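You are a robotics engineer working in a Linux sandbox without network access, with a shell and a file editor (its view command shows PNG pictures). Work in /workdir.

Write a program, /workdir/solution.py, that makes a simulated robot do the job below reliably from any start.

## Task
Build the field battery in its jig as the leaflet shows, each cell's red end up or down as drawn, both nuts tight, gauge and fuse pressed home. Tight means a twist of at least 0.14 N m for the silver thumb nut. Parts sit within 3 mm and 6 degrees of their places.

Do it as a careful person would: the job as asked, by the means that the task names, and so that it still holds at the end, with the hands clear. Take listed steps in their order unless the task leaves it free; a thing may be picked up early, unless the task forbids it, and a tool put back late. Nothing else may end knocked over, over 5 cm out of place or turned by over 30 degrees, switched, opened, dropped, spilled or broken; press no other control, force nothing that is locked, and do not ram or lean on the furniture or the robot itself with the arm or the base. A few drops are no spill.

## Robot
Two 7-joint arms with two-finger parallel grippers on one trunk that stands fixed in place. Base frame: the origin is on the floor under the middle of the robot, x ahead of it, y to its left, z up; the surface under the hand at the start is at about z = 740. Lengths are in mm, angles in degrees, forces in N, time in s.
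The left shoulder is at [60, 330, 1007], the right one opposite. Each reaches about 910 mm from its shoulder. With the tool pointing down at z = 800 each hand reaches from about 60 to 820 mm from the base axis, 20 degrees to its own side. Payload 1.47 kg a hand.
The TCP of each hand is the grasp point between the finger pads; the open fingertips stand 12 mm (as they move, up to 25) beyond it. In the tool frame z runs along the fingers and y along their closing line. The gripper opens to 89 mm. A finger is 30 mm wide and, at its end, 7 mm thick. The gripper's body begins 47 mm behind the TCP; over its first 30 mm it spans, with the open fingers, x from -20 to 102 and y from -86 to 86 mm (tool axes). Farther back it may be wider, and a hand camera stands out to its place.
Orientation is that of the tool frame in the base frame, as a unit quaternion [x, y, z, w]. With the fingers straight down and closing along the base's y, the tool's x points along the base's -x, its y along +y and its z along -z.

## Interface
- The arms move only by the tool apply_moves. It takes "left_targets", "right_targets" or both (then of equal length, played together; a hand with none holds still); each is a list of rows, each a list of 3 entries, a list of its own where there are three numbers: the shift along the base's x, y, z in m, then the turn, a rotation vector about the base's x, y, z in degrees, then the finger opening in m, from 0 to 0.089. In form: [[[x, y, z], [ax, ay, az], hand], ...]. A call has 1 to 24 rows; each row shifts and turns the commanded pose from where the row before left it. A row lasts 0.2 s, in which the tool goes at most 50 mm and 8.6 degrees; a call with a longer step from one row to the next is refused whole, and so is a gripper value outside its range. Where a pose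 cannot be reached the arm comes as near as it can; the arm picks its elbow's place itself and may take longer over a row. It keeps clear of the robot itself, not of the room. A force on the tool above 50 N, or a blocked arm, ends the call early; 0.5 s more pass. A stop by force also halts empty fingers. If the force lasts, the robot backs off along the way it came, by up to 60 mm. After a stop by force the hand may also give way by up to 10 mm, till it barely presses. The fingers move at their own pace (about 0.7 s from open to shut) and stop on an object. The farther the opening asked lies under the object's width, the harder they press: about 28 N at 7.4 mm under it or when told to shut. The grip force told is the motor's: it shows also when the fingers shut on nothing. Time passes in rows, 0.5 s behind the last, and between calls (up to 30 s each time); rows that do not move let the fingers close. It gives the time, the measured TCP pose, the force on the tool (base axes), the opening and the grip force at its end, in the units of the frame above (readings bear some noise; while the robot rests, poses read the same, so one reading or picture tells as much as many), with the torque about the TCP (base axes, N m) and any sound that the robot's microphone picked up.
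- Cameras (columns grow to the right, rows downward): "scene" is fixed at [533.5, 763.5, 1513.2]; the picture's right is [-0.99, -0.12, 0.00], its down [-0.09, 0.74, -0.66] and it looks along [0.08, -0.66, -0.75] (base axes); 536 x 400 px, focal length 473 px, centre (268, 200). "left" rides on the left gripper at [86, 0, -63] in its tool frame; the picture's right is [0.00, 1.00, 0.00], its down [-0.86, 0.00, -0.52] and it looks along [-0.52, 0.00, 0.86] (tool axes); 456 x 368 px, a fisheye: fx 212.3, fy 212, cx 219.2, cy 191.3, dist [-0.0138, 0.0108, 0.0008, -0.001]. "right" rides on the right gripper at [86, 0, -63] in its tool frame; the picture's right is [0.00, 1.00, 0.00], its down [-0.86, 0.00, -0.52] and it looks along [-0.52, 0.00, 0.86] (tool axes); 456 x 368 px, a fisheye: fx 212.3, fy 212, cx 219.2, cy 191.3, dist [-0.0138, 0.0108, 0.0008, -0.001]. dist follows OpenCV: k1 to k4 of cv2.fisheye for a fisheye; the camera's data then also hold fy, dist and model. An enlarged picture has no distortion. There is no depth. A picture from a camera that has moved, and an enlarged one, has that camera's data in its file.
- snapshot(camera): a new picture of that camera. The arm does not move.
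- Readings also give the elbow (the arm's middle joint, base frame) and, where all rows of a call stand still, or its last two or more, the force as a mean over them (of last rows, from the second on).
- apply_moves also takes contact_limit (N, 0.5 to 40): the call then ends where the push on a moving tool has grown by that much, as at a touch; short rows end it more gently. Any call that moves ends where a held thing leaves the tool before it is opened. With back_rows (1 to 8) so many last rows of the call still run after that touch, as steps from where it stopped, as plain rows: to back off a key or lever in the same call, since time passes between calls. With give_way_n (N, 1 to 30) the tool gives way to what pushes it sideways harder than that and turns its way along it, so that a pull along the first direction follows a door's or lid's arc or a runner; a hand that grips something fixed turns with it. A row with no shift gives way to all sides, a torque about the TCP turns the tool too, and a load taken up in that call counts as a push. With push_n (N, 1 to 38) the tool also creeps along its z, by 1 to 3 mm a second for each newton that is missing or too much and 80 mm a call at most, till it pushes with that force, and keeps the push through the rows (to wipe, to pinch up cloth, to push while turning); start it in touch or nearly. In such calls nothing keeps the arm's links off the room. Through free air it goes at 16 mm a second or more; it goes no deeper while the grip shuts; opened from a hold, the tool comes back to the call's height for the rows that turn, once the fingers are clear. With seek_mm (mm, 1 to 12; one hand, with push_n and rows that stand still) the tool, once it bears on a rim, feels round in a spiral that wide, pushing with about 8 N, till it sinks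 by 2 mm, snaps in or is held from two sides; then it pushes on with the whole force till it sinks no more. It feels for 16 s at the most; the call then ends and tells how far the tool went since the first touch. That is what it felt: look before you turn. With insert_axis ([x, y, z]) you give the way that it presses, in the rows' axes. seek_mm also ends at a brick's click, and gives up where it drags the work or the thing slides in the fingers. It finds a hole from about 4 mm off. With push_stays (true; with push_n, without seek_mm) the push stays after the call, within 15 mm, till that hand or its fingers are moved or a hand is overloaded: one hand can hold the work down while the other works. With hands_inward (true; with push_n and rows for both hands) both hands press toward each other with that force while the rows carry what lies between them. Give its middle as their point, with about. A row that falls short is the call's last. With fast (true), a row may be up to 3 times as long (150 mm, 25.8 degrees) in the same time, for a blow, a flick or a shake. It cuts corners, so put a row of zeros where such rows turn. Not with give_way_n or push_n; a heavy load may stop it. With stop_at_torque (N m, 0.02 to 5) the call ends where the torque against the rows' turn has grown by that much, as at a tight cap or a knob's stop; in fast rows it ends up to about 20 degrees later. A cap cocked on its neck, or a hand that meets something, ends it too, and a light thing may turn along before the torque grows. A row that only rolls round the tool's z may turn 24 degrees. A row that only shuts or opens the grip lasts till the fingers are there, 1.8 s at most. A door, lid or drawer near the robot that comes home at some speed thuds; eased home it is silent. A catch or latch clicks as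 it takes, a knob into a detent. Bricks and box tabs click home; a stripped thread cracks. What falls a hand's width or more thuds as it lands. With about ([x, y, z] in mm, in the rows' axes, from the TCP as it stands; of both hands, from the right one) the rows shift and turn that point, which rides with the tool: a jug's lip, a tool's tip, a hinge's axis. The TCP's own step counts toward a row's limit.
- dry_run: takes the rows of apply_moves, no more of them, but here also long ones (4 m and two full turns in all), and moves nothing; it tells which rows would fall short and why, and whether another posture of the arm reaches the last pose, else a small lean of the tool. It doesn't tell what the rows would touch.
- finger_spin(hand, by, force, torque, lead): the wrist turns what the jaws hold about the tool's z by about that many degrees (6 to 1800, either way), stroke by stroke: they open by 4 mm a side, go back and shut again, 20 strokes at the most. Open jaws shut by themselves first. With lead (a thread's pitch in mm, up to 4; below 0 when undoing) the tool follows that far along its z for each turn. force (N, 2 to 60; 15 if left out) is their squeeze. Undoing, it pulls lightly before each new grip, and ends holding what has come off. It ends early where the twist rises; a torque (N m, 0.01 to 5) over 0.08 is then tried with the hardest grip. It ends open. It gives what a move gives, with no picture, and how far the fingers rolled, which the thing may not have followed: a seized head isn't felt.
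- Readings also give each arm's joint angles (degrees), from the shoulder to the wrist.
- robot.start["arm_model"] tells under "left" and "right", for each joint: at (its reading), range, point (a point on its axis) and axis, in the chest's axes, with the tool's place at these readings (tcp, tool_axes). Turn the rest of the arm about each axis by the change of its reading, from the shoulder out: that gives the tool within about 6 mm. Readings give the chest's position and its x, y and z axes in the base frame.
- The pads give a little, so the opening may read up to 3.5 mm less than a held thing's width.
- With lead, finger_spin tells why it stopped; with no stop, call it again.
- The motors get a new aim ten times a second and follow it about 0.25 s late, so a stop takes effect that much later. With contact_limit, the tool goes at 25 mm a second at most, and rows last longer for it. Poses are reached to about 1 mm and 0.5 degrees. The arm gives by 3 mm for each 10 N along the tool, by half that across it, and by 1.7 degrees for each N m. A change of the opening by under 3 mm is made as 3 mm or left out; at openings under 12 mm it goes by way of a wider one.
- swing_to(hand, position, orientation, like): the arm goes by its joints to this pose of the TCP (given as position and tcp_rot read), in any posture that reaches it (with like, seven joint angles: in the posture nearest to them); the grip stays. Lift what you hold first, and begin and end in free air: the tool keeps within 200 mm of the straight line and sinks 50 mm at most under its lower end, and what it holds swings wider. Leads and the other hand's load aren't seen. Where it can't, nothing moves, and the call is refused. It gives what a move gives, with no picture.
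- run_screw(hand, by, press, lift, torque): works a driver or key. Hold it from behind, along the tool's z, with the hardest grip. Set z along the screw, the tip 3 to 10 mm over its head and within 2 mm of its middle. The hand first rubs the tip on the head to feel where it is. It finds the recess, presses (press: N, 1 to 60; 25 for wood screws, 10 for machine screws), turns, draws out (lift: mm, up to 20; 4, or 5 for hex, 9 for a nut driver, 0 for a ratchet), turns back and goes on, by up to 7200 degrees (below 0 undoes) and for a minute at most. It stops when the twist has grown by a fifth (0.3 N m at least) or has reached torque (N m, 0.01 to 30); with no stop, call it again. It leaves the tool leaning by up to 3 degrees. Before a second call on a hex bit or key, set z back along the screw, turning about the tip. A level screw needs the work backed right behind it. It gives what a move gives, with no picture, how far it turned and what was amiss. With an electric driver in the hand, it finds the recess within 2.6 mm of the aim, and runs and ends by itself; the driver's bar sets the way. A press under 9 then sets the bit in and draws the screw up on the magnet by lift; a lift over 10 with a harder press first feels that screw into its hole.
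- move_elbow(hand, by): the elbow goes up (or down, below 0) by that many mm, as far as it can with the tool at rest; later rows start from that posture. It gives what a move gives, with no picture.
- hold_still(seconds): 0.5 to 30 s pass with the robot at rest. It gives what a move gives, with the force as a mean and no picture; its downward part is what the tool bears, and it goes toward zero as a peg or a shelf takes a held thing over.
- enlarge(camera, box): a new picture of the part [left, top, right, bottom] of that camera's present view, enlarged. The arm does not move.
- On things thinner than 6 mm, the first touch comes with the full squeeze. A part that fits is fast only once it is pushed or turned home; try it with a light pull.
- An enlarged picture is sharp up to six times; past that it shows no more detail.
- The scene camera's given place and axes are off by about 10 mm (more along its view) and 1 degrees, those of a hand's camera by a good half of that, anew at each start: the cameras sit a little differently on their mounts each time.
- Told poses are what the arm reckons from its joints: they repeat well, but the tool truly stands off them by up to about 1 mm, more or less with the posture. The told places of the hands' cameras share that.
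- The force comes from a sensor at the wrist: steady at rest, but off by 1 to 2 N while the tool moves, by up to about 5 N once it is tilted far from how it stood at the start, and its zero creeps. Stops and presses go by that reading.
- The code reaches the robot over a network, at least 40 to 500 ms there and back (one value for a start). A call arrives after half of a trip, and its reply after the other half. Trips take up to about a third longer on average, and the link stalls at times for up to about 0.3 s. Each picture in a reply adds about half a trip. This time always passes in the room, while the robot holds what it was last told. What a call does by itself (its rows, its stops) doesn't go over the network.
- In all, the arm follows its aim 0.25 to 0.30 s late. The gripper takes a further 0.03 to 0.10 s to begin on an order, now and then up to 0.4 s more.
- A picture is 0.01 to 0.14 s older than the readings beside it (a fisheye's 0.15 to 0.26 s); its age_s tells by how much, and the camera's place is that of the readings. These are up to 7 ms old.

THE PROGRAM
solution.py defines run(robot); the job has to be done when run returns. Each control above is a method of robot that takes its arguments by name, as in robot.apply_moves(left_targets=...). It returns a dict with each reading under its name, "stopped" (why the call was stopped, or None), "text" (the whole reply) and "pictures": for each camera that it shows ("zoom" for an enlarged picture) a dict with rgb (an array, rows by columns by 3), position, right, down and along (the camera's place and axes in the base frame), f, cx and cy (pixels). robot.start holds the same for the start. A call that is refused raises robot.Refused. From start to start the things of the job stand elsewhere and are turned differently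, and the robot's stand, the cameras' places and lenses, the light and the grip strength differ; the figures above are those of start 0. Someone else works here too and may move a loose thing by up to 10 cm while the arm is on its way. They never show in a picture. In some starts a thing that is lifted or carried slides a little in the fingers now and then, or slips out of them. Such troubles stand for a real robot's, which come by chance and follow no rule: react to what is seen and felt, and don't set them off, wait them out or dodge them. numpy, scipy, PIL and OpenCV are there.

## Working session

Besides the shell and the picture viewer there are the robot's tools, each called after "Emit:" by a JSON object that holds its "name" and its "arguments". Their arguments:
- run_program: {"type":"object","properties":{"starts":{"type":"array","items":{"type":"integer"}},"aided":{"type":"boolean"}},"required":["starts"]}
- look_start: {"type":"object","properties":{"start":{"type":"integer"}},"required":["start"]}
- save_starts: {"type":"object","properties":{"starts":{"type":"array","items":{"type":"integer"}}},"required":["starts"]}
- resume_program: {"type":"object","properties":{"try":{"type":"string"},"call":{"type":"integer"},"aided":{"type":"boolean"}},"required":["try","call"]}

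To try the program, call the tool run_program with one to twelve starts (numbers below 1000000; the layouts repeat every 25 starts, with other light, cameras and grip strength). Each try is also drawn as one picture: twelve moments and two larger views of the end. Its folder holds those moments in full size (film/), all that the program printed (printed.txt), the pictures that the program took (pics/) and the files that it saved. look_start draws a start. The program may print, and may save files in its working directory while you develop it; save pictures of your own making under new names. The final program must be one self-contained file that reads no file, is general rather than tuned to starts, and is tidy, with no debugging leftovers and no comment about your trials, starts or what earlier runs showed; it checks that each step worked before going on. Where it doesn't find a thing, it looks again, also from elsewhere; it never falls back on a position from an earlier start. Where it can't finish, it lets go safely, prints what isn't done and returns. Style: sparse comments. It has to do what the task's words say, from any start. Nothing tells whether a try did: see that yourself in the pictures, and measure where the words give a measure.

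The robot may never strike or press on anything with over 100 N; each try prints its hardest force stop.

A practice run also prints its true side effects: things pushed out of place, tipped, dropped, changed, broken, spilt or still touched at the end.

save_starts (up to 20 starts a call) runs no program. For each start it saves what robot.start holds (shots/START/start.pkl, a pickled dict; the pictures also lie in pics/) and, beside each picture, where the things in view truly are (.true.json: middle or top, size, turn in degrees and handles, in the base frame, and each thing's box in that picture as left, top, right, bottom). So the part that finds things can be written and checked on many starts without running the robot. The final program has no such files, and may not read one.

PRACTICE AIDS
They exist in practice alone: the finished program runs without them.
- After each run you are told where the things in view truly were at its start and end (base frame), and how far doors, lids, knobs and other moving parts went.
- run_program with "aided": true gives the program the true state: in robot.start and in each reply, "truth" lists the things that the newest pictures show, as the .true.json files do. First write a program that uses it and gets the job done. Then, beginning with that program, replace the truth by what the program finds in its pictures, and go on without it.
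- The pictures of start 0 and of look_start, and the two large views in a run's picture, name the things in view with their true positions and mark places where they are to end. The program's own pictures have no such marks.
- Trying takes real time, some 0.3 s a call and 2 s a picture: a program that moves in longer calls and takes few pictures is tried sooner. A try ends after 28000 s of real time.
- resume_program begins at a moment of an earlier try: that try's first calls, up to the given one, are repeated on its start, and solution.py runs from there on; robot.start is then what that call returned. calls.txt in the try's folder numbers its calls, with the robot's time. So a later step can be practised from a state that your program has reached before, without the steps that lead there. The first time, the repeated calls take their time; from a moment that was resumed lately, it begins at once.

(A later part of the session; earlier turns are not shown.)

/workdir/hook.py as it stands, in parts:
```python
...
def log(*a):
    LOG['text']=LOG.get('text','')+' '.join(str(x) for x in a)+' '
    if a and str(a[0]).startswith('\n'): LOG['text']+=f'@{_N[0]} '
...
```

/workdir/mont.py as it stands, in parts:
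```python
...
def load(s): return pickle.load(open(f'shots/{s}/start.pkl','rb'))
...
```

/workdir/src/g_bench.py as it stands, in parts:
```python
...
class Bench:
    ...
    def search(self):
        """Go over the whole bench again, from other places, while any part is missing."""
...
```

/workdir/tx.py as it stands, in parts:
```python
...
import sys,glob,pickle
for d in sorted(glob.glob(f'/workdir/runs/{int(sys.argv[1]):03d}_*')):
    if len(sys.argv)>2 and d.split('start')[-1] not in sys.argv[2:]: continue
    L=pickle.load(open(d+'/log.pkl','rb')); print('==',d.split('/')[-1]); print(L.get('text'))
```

Emit:
{"name": "run_program", "arguments": {"starts": [1,5,6,7,8,11,15,20,21,23], "aided": true}}

```text
start 1: the program ran to its end; ended at 55 s after 28 calls; force stops 0; side effects: none; picture: runs/025_start1/film.png
truly, at the start (base frame, mm): lithium cell middle [299.0, 684.0, 772.0], turned 122.0 degrees; lithium cell middle [310.0, 382.0, 772.0], turned -52.0 degrees; lithium cell middle [354.0, 537.0, 778.0], turned -59.0 degrees; lithium cell middle [571.0, 721.0, 772.0], turned 107.0 degrees; lithium cell middle [357.0, 440.0, 772.0], turned -122.0 degrees; lithium cell middle [364.0, 664.0, 772.0], turned -73.0 degrees; lithium cell middle [205.0, 600.0, 772.0], turned -61.0 degrees; lithium cell middle [413.0, 516.0, 778.0], turned -59.0 degrees; orange frame middle [480.0, 347.0, 749.0], turned -58.0 degrees; red contact block middle [496.0, 67.0, 747.0], turned 43.0 degrees; blue contact block middle [642.0, 154.0, 747.0], turned -149.0 degrees; black contact block middle [545.0, 137.0, 747.0], turned -39.0 degrees; pack lid middle [432.0, 278.0, 749.0], turned -52.0 degrees; silver thumb nut middle [461.0, 649.0, 746.0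], turned 180.0 degrees; silver thumb nut middle [321.0, 611.0, 746.0], turned 81.0 degrees; pack fuse middle [826.0, 235.0, 743.0], turned -2.0 degrees
truly, at the end (base frame, mm): lithium cell middle [299.0, 684.0, 772.0], turned 122.0 degrees; lithium cell middle [310.0, 382.0, 772.0], turned -52.0 degrees; lithium cell middle [354.0, 537.0, 778.0], turned -59.0 degrees; lithium cell middle [571.0, 721.0, 772.0], turned 107.0 degrees; lithium cell middle [357.0, 440.0, 772.0], turned -122.0 degrees; lithium cell middle [364.0, 664.0, 772.0], turned -73.0 degrees; lithium cell middle [205.0, 600.0, 772.0], turned -61.0 degrees; lithium cell middle [413.0, 516.0, 778.0], turned -59.0 degrees; orange frame middle [480.0, 347.0, 749.0], turned -58.0 degrees; red contact block middle [496.0, 67.0, 747.0], turned 43.0 degrees; blue contact block middle [642.0, 154.0, 747.0], turned -149.0 degrees; black contact block middle [545.0, 137.0, 747.0], turned -39.0 degrees; pack lid middle [432.0, 278.0, 749.0], turned -52.0 degrees; silver thumb nut middle [461.0, 649.0, 746.0], turned 180.0 degrees; silver thumb nut middle [321.0, 611.0, 746.0], turned 81.0 degrees; pack fuse middle [826.0, 235.0, 743.0], turned -2.0 degrees
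GAVE UP at 0 swing_to was refused: it found no way there; nothing moved

start 5: the program ran to its end; ended at 1579 s after 812 calls; force stops 0; side effects: none; picture: runs/025_start5/film.png
truly, at the start (base frame, mm): lithium cell middle [905.0, 195.0, 772.0], turned -48.0 degrees; lithium cell middle [678.0, 327.0, 772.0], turned 154.0 degrees; lithium cell middle [615.0, 248.0, 778.0], turned -93.0 degrees; lithium cell middle [485.0, 231.0, 772.0], turned -49.0 degrees; lithium cell middle [559.0, 365.0, 772.0], turned -160.0 degrees; lithium cell middle [721.0, 215.0, 772.0], turned -127.0 degrees; lithium cell middle [642.0, 130.0, 772.0], turned 33.0 degrees; lithium cell middle [653.0, 199.0, 778.0], turned -93.0 degrees; orange frame middle [570.0, 12.0, 749.0], turned -87.0 degrees; red contact block middle [434.0, -187.0, 747.0], turned 99.0 degrees; blue contact block middle [552.0, -177.0, 747.0], turned 68.0 degrees; black contact block middle [436.0, -262.0, 747.0], turned -84.0 degrees; pack lid middle [497.0, 26.0, 749.0], turned -103.0 degrees; silver thumb nut middle [820.0, 237.0, 746.0], turned -17.0 degrees; silver thumb nut middle [721.0, 317.0, 746.0], turned -49.0 degrees; pack fuse middle [622.0, -123.0, 743.0], turned 128.0 degrees
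truly, at the end (base frame, mm): lithium cell middle [680.0, -70.0, 780.0], turned -112.0 degrees; lithium cell middle [711.0, -77.0, 780.0], turned -29.0 degrees; lithium cell middle [696.0, 1.0, 780.0], turned -91.0 degrees; lithium cell middle [735.0, 29.0, 780.0], turned -50.0 degrees; lithium cell middle [705.0, 36.0, 780.0], turned -176.0 degrees; lithium cell middle [688.0, -35.0, 780.0], turned -131.0 degrees; lithium cell middle [719.0, -41.0, 780.0], turned 33.0 degrees; lithium cell middle [727.0, -6.0, 780.0], turned -63.0 degrees; orange frame middle [708.0, -21.0, 809.0], turned -102.0 degrees; red contact block middle [719.0, 32.0, 820.0], turned 77.0 degrees; blue contact block middle [708.0, -21.0, 820.0], turned 78.0 degrees; black contact block middle [696.0, -74.0, 820.0], turned -103.0 degrees; pack lid middle [708.0, -20.0, 836.0], turned -103.0 degrees; silver thumb nut middle [689.0, -104.0, 843.0], turned -64.0 degrees; silver thumb nut middle [726.0, 64.0, 843.0], turned -99.0 degrees; pack fuse middle [622.0, -123.0, 743.0], turned 128.0 degrees
GAVE UP at 16 there is no way to bring a fuse to its place

start 6: the program ran to its end; ended at 1965 s after 915 calls; force stops 0; side effects: none; picture: runs/025_start6/film.png
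truly, at the start (base frame, mm): lithium cell middle [460.0, 159.0, 772.0], turned -73.0 degrees; lithium cell middle [732.0, 152.0, 772.0], turned -79.0 degrees; lithium cell middle [613.0, 146.0, 778.0], turned -96.0 degrees; lithium cell middle [781.0, 92.0, 772.0], turned 46.0 degrees; lithium cell middle [562.0, 168.0, 778.0], turned 14.0 degrees; lithium cell middle [599.0, 250.0, 772.0], turned -145.0 degrees; lithium cell middle [780.0, 136.0, 772.0], turned 14.0 degrees; lithium cell middle [648.0, 94.0, 778.0], turned -96.0 degrees; orange frame middle [531.0, -89.0, 749.0], turned -100.0 degrees; red contact block middle [409.0, -269.0, 747.0], turned 106.0 degrees; blue contact block middle [494.0, -288.0, 747.0], turned -79.0 degrees; black contact block middle [489.0, -375.0, 747.0], turned 171.0 degrees; pack lid middle [447.0, -74.0, 749.0], turned -103.0 degrees; silver thumb nut middle [516.0, 202.0, 746.0], turned 64.0 degrees; silver thumb nut middle [646.0, 28.0, 746.0], turned -50.0 degrees; pack fuse middle [376.0, -117.0, 743.0], turned 178.0 degrees
truly, at the end (base frame, mm): lithium cell middle [654.0, -64.0, 780.0], turned -73.0 degrees; lithium cell middle [646.0, -100.0, 780.0], turned -97.0 degrees; lithium cell middle [631.0, -170.0, 780.0], turned 172.0 degrees; lithium cell middle [639.0, -134.0, 780.0], turned -146.0 degrees; lithium cell middle [661.0, -177.0, 780.0], turned -99.0 degrees; lithium cell middle [676.0, -106.0, 780.0], turned -51.0 degrees; orange frame middle [658.0, -120.0, 809.0], turned -103.0 degrees; red contact block middle [670.0, -67.0, 820.0], turned 77.0 degrees; blue contact block middle [658.0, -120.0, 820.0], turned 77.0 degrees; black contact block middle [646.0, -173.0, 820.0], turned -103.0 degrees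; pack lid middle [658.0, -120.0, 836.0], turned -103.0 degrees; silver thumb nut middle [677.0, -36.0, 843.0], turned -1.0 degrees; silver thumb nut middle [639.0, -204.0, 843.0], turned -55.0 degrees; pack fuse middle [376.0, -117.0, 743.0], turned 178.0 degrees; charge gauge module middle [653.0, -142.0, 848.0], turned -103.0 degrees; propeller guard middle [478.0, -688.0, 755.0], turned -103.0 degrees
GAVE UP at 16 there is no way to bring a fuse to its place

start 7: the program ran to its end; ended at 1669 s after 768 calls; force stops 0; side effects: none; picture: runs/025_start7/film.png
truly, at the start (base frame, mm): lithium cell middle [562.0, 158.0, 772.0], turned -65.0 degrees; lithium cell middle [681.0, 140.0, 772.0], turned -24.0 degrees; lithium cell middle [575.0, 88.0, 778.0], turned -102.0 degrees; lithium cell middle [617.0, -25.0, 772.0], turned 24.0 degrees; lithium cell middle [683.0, 70.0, 772.0], turned -12.0 degrees; lithium cell middle [508.0, 199.0, 772.0], turned 170.0 degrees; lithium cell middle [783.0, 124.0, 772.0], turned 65.0 degrees; lithium cell middle [604.0, 32.0, 778.0], turned -102.0 degrees; orange frame middle [539.0, -145.0, 749.0], turned -103.0 degrees; red contact block middle [509.0, -296.0, 747.0], turned -167.0 degrees; blue contact block middle [485.0, -397.0, 747.0], turned -46.0 degrees; black contact block middle [433.0, -305.0, 747.0], turned 134.0 degrees; pack lid middle [453.0, -143.0, 749.0], turned -98.0 degrees; silver thumb nut middle [669.0, 12.0, 746.0], turned -145.0 degrees; silver thumb nut middle [789.0, 64.0, 746.0], turned -128.0 degrees; pack fuse middle [366.0, -246.0, 743.0], turned 87.0 degrees
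truly, at the end (base frame, mm): lithium cell middle [660.0, -227.0, 780.0], turned 43.0 degrees; lithium cell middle [646.0, -150.0, 780.0], turned -147.0 degrees; lithium cell middle [684.0, -121.0, 780.0], turned 69.0 degrees; lithium cell middle [638.0, -185.0, 780.0], turned -57.0 degrees; lithium cell middle [654.0, -115.0, 780.0], turned 110.0 degrees; lithium cell middle [630.0, -220.0, 780.0], turned 164.0 degrees; lithium cell middle [676.0, -156.0, 780.0], turned -63.0 degrees; orange frame middle [657.0, -171.0, 809.0], turned -103.0 degrees; red contact block middle [669.0, -119.0, 820.0], turned -103.0 degrees; blue contact block middle [657.0, -171.0, 820.0], turned 77.0 degrees; black contact block middle [645.0, -223.0, 820.0], turned -103.0 degrees; pack lid middle [656.0, -171.0, 836.0], turned -103.0 degrees; silver thumb nut middle [675.0, -87.0, 843.0], turned 85.0 degrees; silver thumb nut middle [638.0, -255.0, 843.0], turned -98.0 degrees; pack fuse middle [366.0, -246.0, 743.0], turned 87.0 degrees; charge gauge module middle [567.0, -298.0, 749.0], turned -133.0 degrees
GAVE UP at 15 the nut is not between the fingers

start 8: the program ran to its end; ended at 1621 s after 835 calls; force stops 0; side effects: none; picture: runs/025_start8/film.png
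truly, at the start (base frame, mm): lithium cell middle [494.0, 140.0, 772.0], turned -6.0 degrees; lithium cell middle [636.0, 254.0, 772.0], turned 88.0 degrees; lithium cell middle [613.0, 185.0, 778.0], turned -99.0 degrees; lithium cell middle [594.0, 95.0, 772.0], turned 123.0 degrees; lithium cell middle [605.0, 291.0, 772.0], turned 113.0 degrees; lithium cell middle [738.0, 144.0, 772.0], turned 143.0 degrees; lithium cell middle [675.0, 256.0, 772.0], turned -80.0 degrees; lithium cell middle [645.0, 131.0, 778.0], turned -99.0 degrees; orange frame middle [587.0, -43.0, 749.0], turned -98.0 degrees; red contact block middle [472.0, -176.0, 747.0], turned -62.0 degrees; blue contact block middle [499.0, -267.0, 747.0], turned 107.0 degrees; black contact block middle [411.0, -252.0, 747.0], turned 160.0 degrees; pack lid middle [497.0, -24.0, 749.0], turned -103.0 degrees; silver thumb nut middle [822.0, 180.0, 746.0], turned -23.0 degrees; silver thumb nut middle [587.0, -189.0, 746.0], turned 80.0 degrees; pack fuse middle [587.0, -267.0, 743.0], turned 105.0 degrees
truly, at the end (base frame, mm): lithium cell middle [711.0, -127.0, 780.0], turned 22.0 degrees; lithium cell middle [697.0, -50.0, 780.0], turned -99.0 degrees; lithium cell middle [719.0, -92.0, 780.0], turned 107.0 degrees; lithium cell middle [689.0, -85.0, 780.0], turned 112.0 degrees; lithium cell middle [705.0, -14.0, 780.0], turned 141.0 degrees; lithium cell middle [681.0, -120.0, 780.0], turned 125.0 degrees; lithium cell middle [727.0, -57.0, 780.0], turned -69.0 degrees; orange frame middle [708.0, -71.0, 809.0], turned -103.0 degrees; red contact block middle [720.0, -18.0, 820.0], turned -103.0 degrees; blue contact block middle [708.0, -70.0, 820.0], turned -103.0 degrees; black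 contact block middle [696.0, -123.0, 820.0], turned -103.0 degrees; pack lid middle [708.0, -71.0, 836.0], turned -103.0 degrees; silver thumb nut middle [689.0, -155.0, 843.0], turned -56.0 degrees; silver thumb nut middle [726.0, 13.0, 843.0], turned 51.0 degrees; pack fuse middle [716.0, -36.0, 848.0], turned 76.0 degrees; charge gauge module middle [703.0, -92.0, 848.0], turned -102.0 degrees
DONE

start 11: the program ran to its end; ended at 1999 s after 840 calls; force stops 0; side effects: none; picture: runs/025_start11/film.png
truly, at the start (base frame, mm): lithium cell middle [569.0, 30.0, 772.0], turned -93.0 degrees; lithium cell middle [482.0, 115.0, 772.0], turned 44.0 degrees; lithium cell middle [616.0, 134.0, 778.0], turned -103.0 degrees; lithium cell middle [746.0, 141.0, 772.0], turned 161.0 degrees; lithium cell middle [640.0, 215.0, 772.0], turned 152.0 degrees; lithium cell middle [415.0, -163.0, 772.0], turned 64.0 degrees; lithium cell middle [704.0, 263.0, 772.0], turned 78.0 degrees; lithium cell middle [644.0, 79.0, 778.0], turned -103.0 degrees; orange frame middle [585.0, -94.0, 749.0], turned -103.0 degrees; red contact block middle [451.0, -255.0, 747.0], turned -14.0 degrees; blue contact block middle [524.0, -241.0, 747.0], turned -13.0 degrees; black contact block middle [449.0, -340.0, 747.0], turned -80.0 degrees; pack lid middle [498.0, -77.0, 749.0], turned -100.0 degrees; silver thumb nut middle [544.0, 248.0, 746.0], turned 21.0 degrees; silver thumb nut middle [478.0, 72.0, 746.0], turned -101.0 degrees; pack fuse middle [507.0, -339.0, 743.0], turned 140.0 degrees
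truly, at the end (base frame, mm): lithium cell middle [704.0, -65.0, 780.0], turned -138.0 degrees; lithium cell middle [696.0, -100.0, 780.0], turned -163.0 degrees; lithium cell middle [689.0, -135.0, 780.0], turned 161.0 degrees; lithium cell middle [711.0, -177.0, 780.0], turned -74.0 degrees; lithium cell middle [719.0, -142.0, 780.0], turned 49.0 degrees; lithium cell middle [680.0, -170.0, 780.0], turned -164.0 degrees; lithium cell middle [727.0, -106.0, 780.0], turned -57.0 degrees; orange frame middle [708.0, -121.0, 809.0], turned -103.0 degrees; red contact block middle [719.0, -69.0, 820.0], turned -103.0 degrees; blue contact block middle [708.0, -121.0, 820.0], turned 77.0 degrees; black contact block middle [696.0, -174.0, 820.0], turned 77.0 degrees; pack lid middle [708.0, -121.0, 836.0], turned -103.0 degrees; silver thumb nut middle [689.0, -205.0, 843.0], turned -6.0 degrees; silver thumb nut middle [726.0, -37.0, 843.0], turned 175.0 degrees; pack fuse middle [716.0, -86.0, 848.0], turned 76.0 degrees; charge gauge module middle [703.0, -142.0, 848.0], turned -102.0 degrees
DONE

start 15: the program ran to its end; ended at 3138 s after 1952 calls; force stops 0; side effects: none; picture: runs/025_start15/film.png
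truly, at the start (base frame, mm): lithium cell middle [658.0, 138.0, 772.0], turned 50.0 degrees; lithium cell middle [708.0, 322.0, 772.0], turned 55.0 degrees; lithium cell middle [678.0, 237.0, 778.0], turned -96.0 degrees; lithium cell middle [615.0, 216.0, 778.0], turned 30.0 degrees; lithium cell middle [679.0, 382.0, 772.0], turned 27.0 degrees; lithium cell middle [913.0, 276.0, 772.0], turned 111.0 degrees; lithium cell middle [489.0, 174.0, 772.0], turned 64.0 degrees; lithium cell middle [713.0, 185.0, 778.0], turned -96.0 degrees; orange frame middle [585.0, 7.0, 749.0], turned -103.0 degrees; red contact block middle [407.0, -199.0, 747.0], turned -19.0 degrees; blue contact block middle [548.0, -251.0, 747.0], turned 135.0 degrees; black contact block middle [557.0, -174.0, 747.0], turned -96.0 degrees; pack lid middle [487.0, 21.0, 749.0], turned -109.0 degrees; silver thumb nut middle [811.0, 209.0, 746.0], turned 132.0 degrees; silver thumb nut middle [529.0, 222.0, 746.0], turned 66.0 degrees; pack fuse middle [757.0, -247.0, 743.0], turned 6.0 degrees
truly, at the end (base frame, mm): lithium cell middle [711.0, -77.0, 780.0], turned 58.0 degrees; lithium cell middle [704.0, 36.0, 780.0], turned 43.0 degrees; lithium cell middle [696.0, 0.0, 780.0], turned -95.0 degrees; lithium cell middle [735.0, 29.0, 780.0], turned 31.0 degrees; lithium cell middle [689.0, -35.0, 780.0], turned 14.0 degrees; lithium cell middle [681.0, -70.0, 780.0], turned 101.0 degrees; lithium cell middle [719.0, -41.0, 780.0], turned 48.0 degrees; lithium cell middle [727.0, -6.0, 780.0], turned -152.0 degrees; orange frame middle [707.0, -21.0, 809.0], turned -102.0 degrees; red contact block middle [719.0, 32.0, 820.0], turned 78.0 degrees; blue contact block middle [708.0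, -21.0, 820.0], turned 77.0 degrees; black contact block middle [696.0, -73.0, 820.0], turned -103.0 degrees; pack lid middle [708.0, -21.0, 836.0], turned -103.0 degrees; silver thumb nut middle [689.0, -104.0, 843.0], turned 123.0 degrees; silver thumb nut middle [726.0, 63.0, 843.0], turned 29.0 degrees; pack fuse middle [716.0, 14.0, 848.0], turned 76.0 degrees
DONE

start 20: the program ran to its end; ended at 1968 s after 930 calls; force stops 0; side effects: none; picture: runs/025_start20/film.png
truly, at the start (base frame, mm): lithium cell middle [574.0, 272.0, 772.0], turned 5.0 degrees; lithium cell middle [697.0, 350.0, 772.0], turned -24.0 degrees; lithium cell middle [605.0, 222.0, 778.0], turned -86.0 degrees; lithium cell middle [775.0, 275.0, 772.0], turned 94.0 degrees; lithium cell middle [867.0, 194.0, 772.0], turned 161.0 degrees; lithium cell middle [734.0, 251.0, 772.0], turned 96.0 degrees; lithium cell middle [560.0, -136.0, 772.0], turned 70.0 degrees; lithium cell middle [648.0, 177.0, 778.0], turned -86.0 degrees; orange frame middle [585.0, 2.0, 749.0], turned -100.0 degrees; red contact block middle [474.0, -143.0, 747.0], turned -94.0 degrees; blue contact block middle [494.0, -214.0, 747.0], turned -4.0 degrees; black contact block middle [412.0, -228.0, 747.0], turned 152.0 degrees; pack lid middle [498.0, 14.0, 749.0], turned -96.0 degrees; silver thumb nut middle [793.0, 179.0, 746.0], turned -25.0 degrees; silver thumb nut middle [717.0, 158.0, 746.0], turned -155.0 degrees; pack fuse middle [699.0, -267.0, 747.0], turned -22.0 degrees
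truly, at the end (base frame, mm): lithium cell middle [719.0, -41.0, 780.0], turned -9.0 degrees; lithium cell middle [704.0, 35.0, 780.0], turned -39.0 degrees; lithium cell middle [727.0, -6.0, 780.0], turned -71.0 degrees; lithium cell middle [689.0, -34.0, 780.0], turned 79.0 degrees; lithium cell middle [680.0, -70.0, 780.0], turned 54.0 degrees; lithium cell middle [711.0, -77.0, 780.0], turned 30.0 degrees; lithium cell middle [734.0, 29.0, 780.0], turned 100.0 degrees; lithium cell middle [696.0, 1.0, 780.0], turned -86.0 degrees; orange frame middle [707.0, -20.0, 809.0], turned -102.0 degrees; red contact block middle [719.0, 32.0, 820.0], turned -102.0 degrees; blue contact block middle [707.0, -20.0, 820.0], turned 77.0 degrees; black contact block middle [696.0, -73.0, 820.0], turned -103.0 degrees; pack lid middle [708.0, -21.0, 836.0], turned -103.0 degrees; silver thumb nut middle [689.0, -104.0, 843.0], turned -66.0 degrees; silver thumb nut middle [726.0, 63.0, 843.0], turned -170.0 degrees; pack fuse middle [716.0, 14.0, 848.0], turned 78.0 degrees
DONE

start 21: the program ran to its end; ended at 2049 s after 1187 calls; force stops 0; side effects: none; picture: runs/025_start21/film.png
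truly, at the start (base frame, mm): lithium cell middle [645.0, 117.0, 772.0], turned -11.0 degrees; lithium cell middle [704.0, 391.0, 772.0], turned 142.0 degrees; lithium cell middle [616.0, 234.0, 778.0], turned -103.0 degrees; lithium cell middle [933.0, 218.0, 772.0], turned 164.0 degrees; lithium cell middle [568.0, 314.0, 772.0], turned -154.0 degrees; lithium cell middle [785.0, 303.0, 772.0], turned -86.0 degrees; lithium cell middle [731.0, 255.0, 772.0], turned -150.0 degrees; lithium cell middle [644.0, 179.0, 778.0], turned -103.0 degrees; orange frame middle [604.0, -43.0, 749.0], turned 93.0 degrees; red contact block middle [469.0, -136.0, 747.0], turned 28.0 degrees; blue contact block middle [547.0, -216.0, 747.0], turned -84.0 degrees; black contact block middle [429.0, -246.0, 747.0], turned -44.0 degrees; pack lid middle [496.0, 18.0, 749.0], turned -114.0 degrees; silver thumb nut middle [727.0, 152.0, 746.0], turned 96.0 degrees; silver thumb nut middle [808.0, 199.0, 746.0], turned -1.0 degrees; pack fuse middle [666.0, -308.0, 743.0], turned 57.0 degrees
truly, at the end (base frame, mm): lithium cell middle [734.0, 28.0, 780.0], turned 0.0 degrees; lithium cell middle [704.0, 34.0, 780.0], turned 132.0 degrees; lithium cell middle [696.0, -1.0, 780.0], turned -102.0 degrees; lithium cell middle [680.0, -71.0, 780.0], turned 36.0 degrees; lithium cell middle [719.0, -43.0, 780.0], turned 179.0 degrees; lithium cell middle [688.0, -36.0, 780.0], turned -91.0 degrees; lithium cell middle [711.0, -77.0, 780.0], turned -100.0 degrees; lithium cell middle [726.0, -7.0, 780.0], turned -89.0 degrees; orange frame middle [707.0, -21.0, 809.0], turned 77.0 degrees; red contact block middle [720.0, 32.0, 820.0], turned 77.0 degrees; blue contact block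 middle [708.0, -21.0, 820.0], turned -103.0 degrees; black contact block middle [696.0, -74.0, 820.0], turned 77.0 degrees; pack lid middle [708.0, -22.0, 837.0], turned -103.0 degrees; silver thumb nut middle [688.0, -105.0, 842.0], turned -90.0 degrees; silver thumb nut middle [726.0, 62.0, 847.0], turned -17.0 degrees; pack fuse middle [666.0, -308.0, 743.0], turned 57.0 degrees
GAVE UP at 15 the gauge does not go into its place

start 23: the program ran to its end; ended at 1751 s after 937 calls; force stops 0; side effects: none; picture: runs/025_start23/film.png
truly, at the start (base frame, mm): lithium cell middle [642.0, 125.0, 772.0], turned 113.0 degrees; lithium cell middle [571.0, 126.0, 772.0], turned 97.0 degrees; lithium cell middle [616.0, 234.0, 778.0], turned -103.0 degrees; lithium cell middle [730.0, 303.0, 772.0], turned 114.0 degrees; lithium cell middle [740.0, 238.0, 772.0], turned -95.0 degrees; lithium cell middle [527.0, 149.0, 749.0], turned 167.0 degrees; lithium cell middle [492.0, 151.0, 772.0], turned 5.0 degrees; lithium cell middle [644.0, 179.0, 778.0], turned -103.0 degrees; orange frame middle [579.0, -1.0, 749.0], turned -101.0 degrees; red contact block middle [427.0, -164.0, 747.0], turned -31.0 degrees; blue contact block middle [558.0, -160.0, 747.0], turned -98.0 degrees; black contact block middle [499.0, -228.0, 747.0], turned 75.0 degrees; pack lid middle [474.0, -10.0, 749.0], turned -99.0 degrees; silver thumb nut middle [592.0, 349.0, 746.0], turned -112.0 degrees; silver thumb nut middle [716.0, 178.0, 746.0], turned 179.0 degrees; pack fuse middle [865.0, -229.0, 743.0], turned -13.0 degrees
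truly, at the end (base frame, mm): lithium cell middle [681.0, -70.0, 780.0], turned -78.0 degrees; lithium cell middle [719.0, -41.0, 780.0], turned 82.0 degrees; lithium cell middle [697.0, 0.0, 780.0], turned -103.0 degrees; lithium cell middle [704.0, 36.0, 780.0], turned 99.0 degrees; lithium cell middle [689.0, -35.0, 780.0], turned -95.0 degrees; lithium cell middle [711.0, -77.0, 780.0], turned -2.0 degrees; lithium cell middle [735.0, 29.0, 780.0], turned 5.0 degrees; lithium cell middle [727.0, -6.0, 780.0], turned -72.0 degrees; orange frame middle [708.0, -20.0, 809.0], turned -102.0 degrees; red contact block middle [720.0, 32.0, 820.0], turned 77.0 degrees; blue contact block middle [708.0, -21.0, 820.0], turned -102.0 degrees; black contact block middle [697.0, -73.0, 820.0], turned 77.0 degrees; pack lid middle [708.0, -21.0, 836.0], turned -103.0 degrees; silver thumb nut middle [726.0, 64.0, 843.0], turned -175.0 degrees; silver thumb nut middle [689.0, -104.0, 843.0], turned 161.0 degrees; pack fuse middle [716.0, 15.0, 848.0], turned 77.0 degrees
DONE
```

```bash
cd /workdir && cat > tr.py <<'E'
"tr.py run [starts]: only the lines with events"
import sys,glob,pickle,re
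for d in sorted(glob.glob(f'/workdir/runs/{int(sys.argv[1]):03d}_*'),key=lambda d:int(d.split('start')[-1])):
    if len(sys.argv)>2 and d.split('start')[-1] not in sys.argv[2:]: continue
    L=pickle.load(open(d+'/log.pkl','rb')); T=L.get('text','').split('\n'); print('==',d.split('/')[-1],round(L['marks'][-1]['wall']))
    for i,l in enumerate(T):
        nxt=T[i+1] if i+1<len(T) else ''
        if re.search('TROUBLE|GAVE|SLID|SEEK|search|Trace|Error|put down',l) or re.match('TROUBLE|GAVE',nxt) or len(re.findall(r' t-?\d',l))>5:
            l=re.sub(r'(-?[\d.]+:-?\d+/\d+ )+(-?[\d.]+:-?\d+/\d+ )',r'..\2',l); l=re.sub(r'truth \d+','',l); l=re.sub(r'( t-?[\d.]+( m[\d.]+)?){6,}',lambda m:f' taps*{m.group(0).count(" t")}',l); l=re.sub(r'/[01]\.\d\b','',l)
            print('  ',l.replace('0.','.')[:330])
E
python tr.py 25
```

```text
== 025_start1 70
   
   GAVE UP swing_to was refused: it found no way there; nothing moved @23 
== 025_start5 3607
   pick cell left 2.7 tilt 20 @79 s.96 s.93 s.90 s.72 m1.03 a.47 m1.02 a.36 in 1.2 SEEK [2.4 3.1 .2] end .2  
   pick cell right 2.0 tilt 20 @105 s.89 s.82 s.78 s.77 m1.00 a.94 m.99 a.77 in -2.0 SEEK [ .3 -.5 -1. ] end -1.0  
   pick cell left 2.5 tilt 20 @131 s.95 s.85 s.84 s.95 m1.00 a.62 m1.01 a.40 in -.6 SEEK [-1.3  .6 -.3] end -.2  
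   pick cell left 4.2 tilt 20 @183 s.83 s.78 s.96 s.80 m1.00 a.88 m1.11 a.85 in -.3 SEEK [.  .5 .1] end .4  
   pick nut left 3.6 tilt 30 @436 s.95 s.74 s.71 s.65 m1.19 a.60 m1.19 a.63 in -.4 SEEK [ .4  2.7 -1.1] end -1.1  
   press right 10 -.5 @810 
   TROUBLE there is no way to bring a fuse to its place @811 
   TROUBLE there is no way to bring a fuse to its place @811 
   TROUBLE there is no way to bring a fuse to its place @811 
   TROUBLE there is no way to bring a fuse to its place @811 
   TROUBLE there is no way to bring a fuse to its place @811 
   TROUBLE there is no way to bring a fuse to its place @811 
   TROUBLE there is no way to bring a fuse to its place @811 
   GAVE UP there is no way to bring a fuse to its place @811 
== 025_start6 4101
   pick cell left 2.7 tilt 20 @83 s.90 s.78 s.78 s.51 m1.24 a.89 m1.23 a.73 in -1.3 SEEK [-1.1 -.6 -2.2] end -2.3  
   pick cell left 2.4 tilt 30 @252 s.94 s.94 s.69 s.68 m1.10 h.85 h.95 h.82 m1.13 a.88 m1.15 a.85 in .5 SEEK [-1.8  1.8  1.5] end 1.7  
   pick frame right 2.2 tilt 0 @292 s.97 s.96 s.91 s.89 m.99 a.90 taps*21 end -.5  
   pick lid right 5.2 tilt 10 @463 s.97 s.92 s.88 s.90 m1.02 a.82 taps*9 end -1.1  
   pick nut right 2.6 tilt 10 @516 s.89 s.77 s.80 s.81 m1.11 a.88 m1.08 a.84 in -.8 SEEK [-.8 -1.  -1.2] end -1.2  
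   pick gauge right 3.0 tilt 0 @777 s.95 s.91 s.92 s.89 m1.09 a.75 m1.11 a.67 ..9.4:19/1 m.96 a.64 m.97 a.71 ..8.6:20/1 m.94 a.80 m1.00 a.70 ..8.3:21/3 
   TROUBLE the gauge does not go into its place @851 put down m.80 end -.7 
   press right 0 -.2 @913 
   TROUBLE there is no way to bring a fuse to its place @914 
   TROUBLE there is no way to bring a fuse to its place @914 
   TROUBLE there is no way to bring a fuse to its place @914 
   TROUBLE there is no way to bring a fuse to its place @914 
   TROUBLE there is no way to bring a fuse to its place @914 
   TROUBLE there is no way to bring a fuse to its place @914 
   TROUBLE there is no way to bring a fuse to its place @914 
   GAVE UP there is no way to bring a fuse to its place @914 
== 025_start7 4237
   pick cell right 1.6 tilt 10 @110 s.96 s.96 s.88 s.67 m1.12 a.93 m1.08 a.89 in -1.8 SEEK [ .9 -.5 -.2] end -.2  
   pick cell right 1.4 tilt 0 @158 s.89 s.95 s.88 s.84 m.84 a.94 m.88 a.83 in .3 SEEK [-2.1  2.5  1.3] end 1.4  
   nut right 0 160 @642 s.75 s.74 wrung 159 .07 26.1 wrung 159 .18 25.4 
   GAVE UP the nut is not between the fingers @766 
== 025_start8 3682
   pick cell right 2.8 tilt 20 @53 s.93 s.86 s.86 s.56 m1.23 a.96 m1.25 a.88 in -2.1 SEEK [ 1.4 -.6 -.7] end -.6  
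   pick nut left 3.0 tilt 20 @409 s.93 s.82 s.82 s.80 m1.08 a.66 m1.08 a.70 in -.4 SEEK [-.8  .  -.7] end -.7  
== 025_start11 4281
   search @53 fra1.92 lid2.23 blu2.38 red2.24 gau2.16 fus2.31 cel1.91 cel1.73 cel1.72 cel1.70 cel1.67 cel1.67 cel1.67 cel1.65 bla2.20 nut2.19 nut2.17 
   pick cell right 2.8 tilt 20 @85 s.88 s.85 s.82 s.61 m.99 a.90 m1.05 a.79 in -1.2 SEEK [ .3  .4 -1.4] end -1.3  
   pick cell right 2.5 tilt 20 @184 s.86 s.66 s.74 s.69 m.97 a.88 m1.17 a.84 in -1.4 SEEK [-.3 -.9 -.8] end -.7  
   pick cell left 1.1 tilt 0 @275 s.92 s.84 s.61 s.79 m.81 h.96 h.94 h.88 m1.03 a.92 m1.05 a.83 in -.3 SEEK [ .7 -.2  .7] end .9  
   pick black block right 5.4 tilt 0 @386 s.97 s.74 s.76 s.78 m1.12 a.93 m1.13 a.71 in -2.4 SEEK [-5.4 -1.9  .5] end .3  
   pick nut right 3.0 tilt 20 @437 s.94 s.68 s.64 s.65 m1.23 a.65 m1.32 a.66 in -.4 SEEK [-3.8  1.4 -1.1] end -1.1  
== 025_start15 6737
   pick cell left 2.7 tilt 20 @79 s.91 s.84 s.81 s.61 m1.14 a.92 m1.12 a.78 in -2.3 SEEK [ .6  1.7 -1.3] end -1.2  
   pick cell left 4.1 tilt 40 @156 s.90 s.76 s.80 s.61 m1.06 a.53 m1.04 a.82 in -2.1 SEEK [ 2.  -.8 -1.1] end -1.0  
   pick cell left 4.1 tilt 50 @243 s.93 s.82 s.68 s.69 m1.07 h.91 h.93 h.85 m1.05 a.79 m.98 a.63 in -4.5 end 3.5 m1.05 a.76 m.96 a.61 in -3.6 end 3.4 m1.06 a.77 m.97 a.65 in -4.4 end 3.6 
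   TROUBLE the cell does not go into its place @301 put down m1.00 end 2.7 
   pick lid right 5.8 tilt 20 @438 s.93 s.84 s.85 s.87 m1.02 a.75 taps*19 m.86 a.71 taps*19 m.84 a.63 taps*19 
   TROUBLE the lid does not go into its place @693 put down m.85 end 3.0 
   pick lid right 5.7 tilt 20 @702 s.95 s.83 s.81 s.83 m1.02 a.76 taps*19 m.86 a.68 taps*19 m.87 a.71 taps*19 
   TROUBLE the lid does not go into its place @957 put down m.86 end 3.0 
   pick lid right 5.7 tilt 20 @965 s.95 s.87 s.84 s.86 m.98 a.76 t.1 t1.8 m.96 t2.8 m.93 t1.2 m.93 t.1 end 8.0 m1.02 a.73 taps*19 m.81 a.67 taps*19 
   TROUBLE the lid does not go into its place @1161 put down m.86 end 2.9 
   pick lid right 5.7 tilt 20 @1169 s.94 s.89 s.85 s.84 m1.05 a.76 t-.1 t.3 end 6.7 m1.05 a.73 taps*19 m.93 a.72 taps*19 
   TROUBLE the lid does not go into its place @1353 put down m.99 end 2.1 
   pick lid right 5.7 tilt 20 @1361 s.98 s.86 s.86 s.85 m1.00 a.76 taps*18 end .8  
   pick gauge right 6.5 tilt 10 @1738 s.90 s.69 s.61 s.53 m1.05 a.52 m1.07 a.46 ..7.3:20/1 m1.07 a.55 m1.07 a.65 ..7.1:19/1 m1.07 a.51 m1.05 a.63 ..7.3:20/1 
   TROUBLE the gauge does not go into its place @1811 put down m.94 end -2.8 
   pick fuse right 9.4 tilt 0 @1878 s.92 s.90 
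   TROUBLE something is in the way to the fuse @1883 fus2.37 
== 025_start20 4584
   pick lid right 6.1 tilt 20 @384 s.93 s.24 
   TROUBLE the lid is not where it was @388 lid1.95 
   pick nut left 3.6 tilt 30 @444 s.91 s.78 s.67 s.70 m1.13 a.72 m1.20 a.67 in -1.5 SEEK [ .8  .3 -2.6] end -2.6  
   pick fuse right 4.9 tilt 0 @847 s.77 s.64 s.61 s.59 put down m.77 >.90 end -.5 
== 025_start21 4775
   pick cell left 2.4 tilt 30 @105 s.80 s.80 s.74 s.62 m1.17 a.71 m1.10 a.67 in .0 SEEK [ .9 -1.7  .4] end .6  
   pick frame left 7.7 tilt 40 @286 s.98 s.95 s.95 s.93 m1.00 a.85 taps*7 end -.1  
   pick red block left 5.6 tilt 20 @333 s.96 s.91 s.90 s.82 m.98 a.54 m.97 a.56 in -2.5 SEEK [-1.8 -1.7  . ] end .2  
   pick nut left 3.0 tilt 10 @429 s.93 s.53 s.47 
   TROUBLE the fingers missed the nut @441 nut2.25 
   pick nut left 3.4 tilt 20 @446 s.91 s.80 s.77 s.84 m1.12 a.81 m1.11 a.83 in .2 SEEK [-.5 -2.8 -.4] end -.4  
   pick nut left 3.7 tilt 30 @470 s.91 s.79 s.78 s.79 m1.13 a.73 m1.16 a.59 in .2 SEEK [-.7 -2.7 -.9] end -.9  
   pick gauge right 4.1 tilt 30 @669 s.93 s.96 s.93 s.97 put down m.98 end -2.4 
   pick gauge left 2.9 tilt 20 @691 s.93 s.80 s.78 s.78 m1.01 a.68 m1.01 a.85 ..13.5:20/2 m1.13 a.78 m1.13 a.84 ..13.8:20/1 m1.14 a.75 m1.14 a.85 ..13.8:19/1 
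   TROUBLE the gauge does not go into its place @767 put down m.93 end -.4 
   pick gauge left 2.6 tilt 20 @775 s.89 s.83 s.79 s.78 m1.00 a.75 m1.06 a.86 ..14.3:20/1 m1.00 a.75 m1.02 a.80 ..14.3:19/1 m.99 a.76 m.99 a.86 ..13.9:19/2 
   TROUBLE the gauge does not go into its place @847 put down m.86 end -.2 
   pick gauge left 2.6 tilt 20 @855 s.89 s.84 s.82 s.70 m.93 a.76 m.99 a.76 ..13.9:19/2 m.87 a.72 m.94 a.76 ..13.8:19/1 m.87 a.73 m.92 a.85 ..13.9:20/3 
   TROUBLE the gauge does not go into its place @927 put down m.79 >.93 SLID [-.1  .1 -.5] [ . -5. -.] end .1 
   pick gauge left 2.6 tilt 20 @935 s.89 s.81 s.85 s.83 m1.02 a.80 m1.08 a.83 ..8.4:20/1 m.85 a.73 m.92 a.80 ..8.4:19/1 m.88 a.80 m.93 a.75 ..8.4:19/3 
   TROUBLE the gauge does not go into its place @1016 put down m.74 >.99 SLID [-.2  .3 -2.1] [ . -3. -.] end -.5 
   pick gauge left 2.6 tilt 20 @1024 s.88 s.83 s.84 s.81 m1.02 a.62 m1.04 a.59 ..11.3:19/2 m1.01 a.60 m1.05 a.54 ..11.2:19/1 m.96 a.63 m1.07 a.81 ..11.1:20/1 
   TROUBLE the gauge does not go into its place @1097 put down m.87 end .1 
   pick gauge left 2.6 tilt 20 @1105 s.91 s.78 s.84 s.77 m1.05 a.65 m1.08 a.82 ..11.5:19/0 m1.01 a.76 m1.03 a.78 ..11.0:19/2 m1.00 a.72 m1.00 a.85 ..11.1:20/1 
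   TROUBLE the gauge does not go into its place @1178 
   GAVE UP the gauge does not go into its place @1178 put down m.81 end -.2 
== 025_start23 4009
   pick cell left 2.7 tilt 20 @79 s.85 s.72 s.73 s.54 m1.08 a.91 m1.15 a.75 in -2.3 SEEK [-1.   .2 -1.4] end -1.3  
   pick red block left 6.0 tilt 20 @298 s.96 s.02 
   TROUBLE the red block is not where it was @305 red2.27 
   pick lid right 6.1 tilt 20 @385 s.98 s.92 s.96 s.93 m1.00 a.84 taps*6 end .8  
   pick nut left 3.6 tilt 30 @450 s.93 s.78 s.68 s.74 m1.10 a.63 m1.14 a.65 in -1.9 SEEK [ .  -.6 -1.2] end -1.3  
   pick fuse right 9.0 tilt 40 @798 s.90 s.89 s.91 s.91 put down m.94 end -.3 
   pick fuse left 4.9 tilt 0 @818 s.87 s.85 s.80 s.62 m.95 a.80 m.92 a.83 ..15.1:0/0 
   TROUBLE swing_to was refused: it found no way there; nothing moved @864 put down m.82 end .1 
```

```bash
cd /workdir; git status --short | head; wc -l src/*.py hook.py probe.py; nproc; cat mk.sh; cat hook.py probe.py
```

```text
   78 src/a_geom.py
  227 src/b_view.py
  167 src/c_parts.py
  212 src/d_arm.py
  268 src/e_find.py
  192 src/f_plan.py
  185 src/g_bench.py
  159 src/h_hand.py
   96 src/i_nuts.py
  224 src/j_job.py
   58 hook.py
   10 probe.py
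 1876 total
2
#!/bin/bash
cd /workdir; cat src/*.py "$@" > solution.py


import pickle as _pk, time as _time
LOG=dict(views=[],fits=[],calls=[],marks=[]); _N=[0]; _T0=_time.time()
def _P(p): return (p.p.copy(),p.R.copy())
def _TH(t): return (t.kind.name,)+_P(t.pose)
_call=Link.call
def _hcall(self,name,**a):
    _N[0]+=1
    try: r=_call(self,name,**a)
    except Trouble as e:
        LOG['calls'].append(dict(n=_N[0],name=name,args=a,refused=str(e))); raise
    LOG['calls'].append(dict(n=_N[0],name=name,args=a,reply={k:v for k,v in r.items() if k not in('pictures','arm_model')})); return r
Link.call=_hcall
_view=Arm.view
def _hview(self,pic):
    v=_view(self,pic)
    if pic is not self.lens:
        v.n=_N[0]; LOG['views'].append(dict(n=v.n,side=self.side,pic={k:x for k,x in pic.items() if k!='rgb'},tcp=_P(self.pose),width=self.width,mount=self.mount.copy()))
    return v
Arm.view=_hview
_settle=settle; _QUIET=[0]
def settle(views,thing,*a,**k):
    b=_TH(thing); r=_settle(views,thing,*a,**k)
    if not _QUIET[0]:
        cov=k.get('covers',a[2] if len(a)>2 else ())
        LOG['fits'].append(dict(at=_N[0],views=[v.n for v in views],before=b,after=_TH(thing),covers=[_TH(c) for c in cov if c is not thing],slack=a[0] if a else k.get('slack')))
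    return r
_find=find
def find(*a,**k):
    _QUIET[0]+=1
    try: return _find(*a,**k)
    finally: _QUIET[0]-=1
def log(*a):
    LOG['text']=LOG.get('text','')+' '.join(str(x) for x in a)+' '
    if a and str(a[0]).startswith('\n'): LOG['text']+=f'@{_N[0]} '
def note(tag,job=None,**k):
    st=None if job is None or job.frame is None else dict(frame=_P(job.frame),fixed=[_TH(t) for t in job.fixed],loose=[_TH(t) for t in job.loose],built=[_TH(t) for t in job.built],fastened=job.fastened,lost=job.lost and _TH(job.lost),arms=[dict(mount=a.mount.copy(),opening=a.opening,load=a.load and dict(kind=a.load.kind.name,hold=_P(a.load.hold),shown=_P(a.load.shown),width=a.load.width,fit=a.load.fit)) for a in job.arms])
    LOG['marks'].append(dict(n=_N[0],tag=tag,state=st,wall=_time.time()-_T0,**k)); dump()
def dump(): _pk.dump(LOG,open('log.pkl','wb'))
_RES=None
def begin(robot):
    if _RES is None:
        LOG['start']={k:v for k,v in robot.start.items() if k!='pictures'}; LOG['lens']={s:{k:v for k,v in robot.start['pictures'][s].items() if k!='rgb'} for s in('left','right')}
        return Job(robot),0
    S=_RES['start']; LOG['start']={k:v for k,v in S.items() if k!='pictures'}; LOG['lens']={s:dict(p) for s,p in S['pictures'].items()}
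    for p in S['pictures'].values(): p['rgb']=np.zeros((368,456,3),np.uint8)
    class R:
        start=S
        def __getattr__(s,n): return getattr(robot,n)
    b=Job(R()); b.link.state=_RES['last']; st=_RES['mark']['state']; _N[0]=_RES['mark']['n']
    K={k.name:k for k in list(globals().values()) if isinstance(k,Kind)}
    b.frame=Pose(*st['frame']); b.fixed,b.loose,b.built=([Thing(K[t[0]],Pose(t[1],t[2])) for t in st[k]] for k in('fixed','loose','built')); b.jig,b.leaflet=b.fixed[:2]
    for a,s in zip(b.arms,st['arms']):
        a.mount[:]=s['mount']; a.opening=s['opening']; a.aim=a.pose; L=s['load']
        if L: a.load=Load.__new__(Load); a.load.__dict__.update(arm=a,kind=K[L['kind']],hold=Pose(*L['hold']),shown=Pose(*L['shown']),width=L['width'],fit=L['fit'])
    b.fastened=st.get('fastened',len(b.built)>=15)
    note('survey',b); return b,len(b.built)
def run(robot):
    b,k=begin(robot)
    try:
        if b.jig is None: b.survey(); note('survey',b)
        b.build(); print('DONE')
    except Trouble as e: print('GAVE UP at',len(b.built),e); log('\nGAVE UP',e); note('end',b)
    except Exception:
        import traceback; log('\n',traceback.format_exc()); note('end',b); print('CRASH',traceback.format_exc()[-300:]); return
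    try: b.withdraw()
    finally: dump()bash: git: command not found
```

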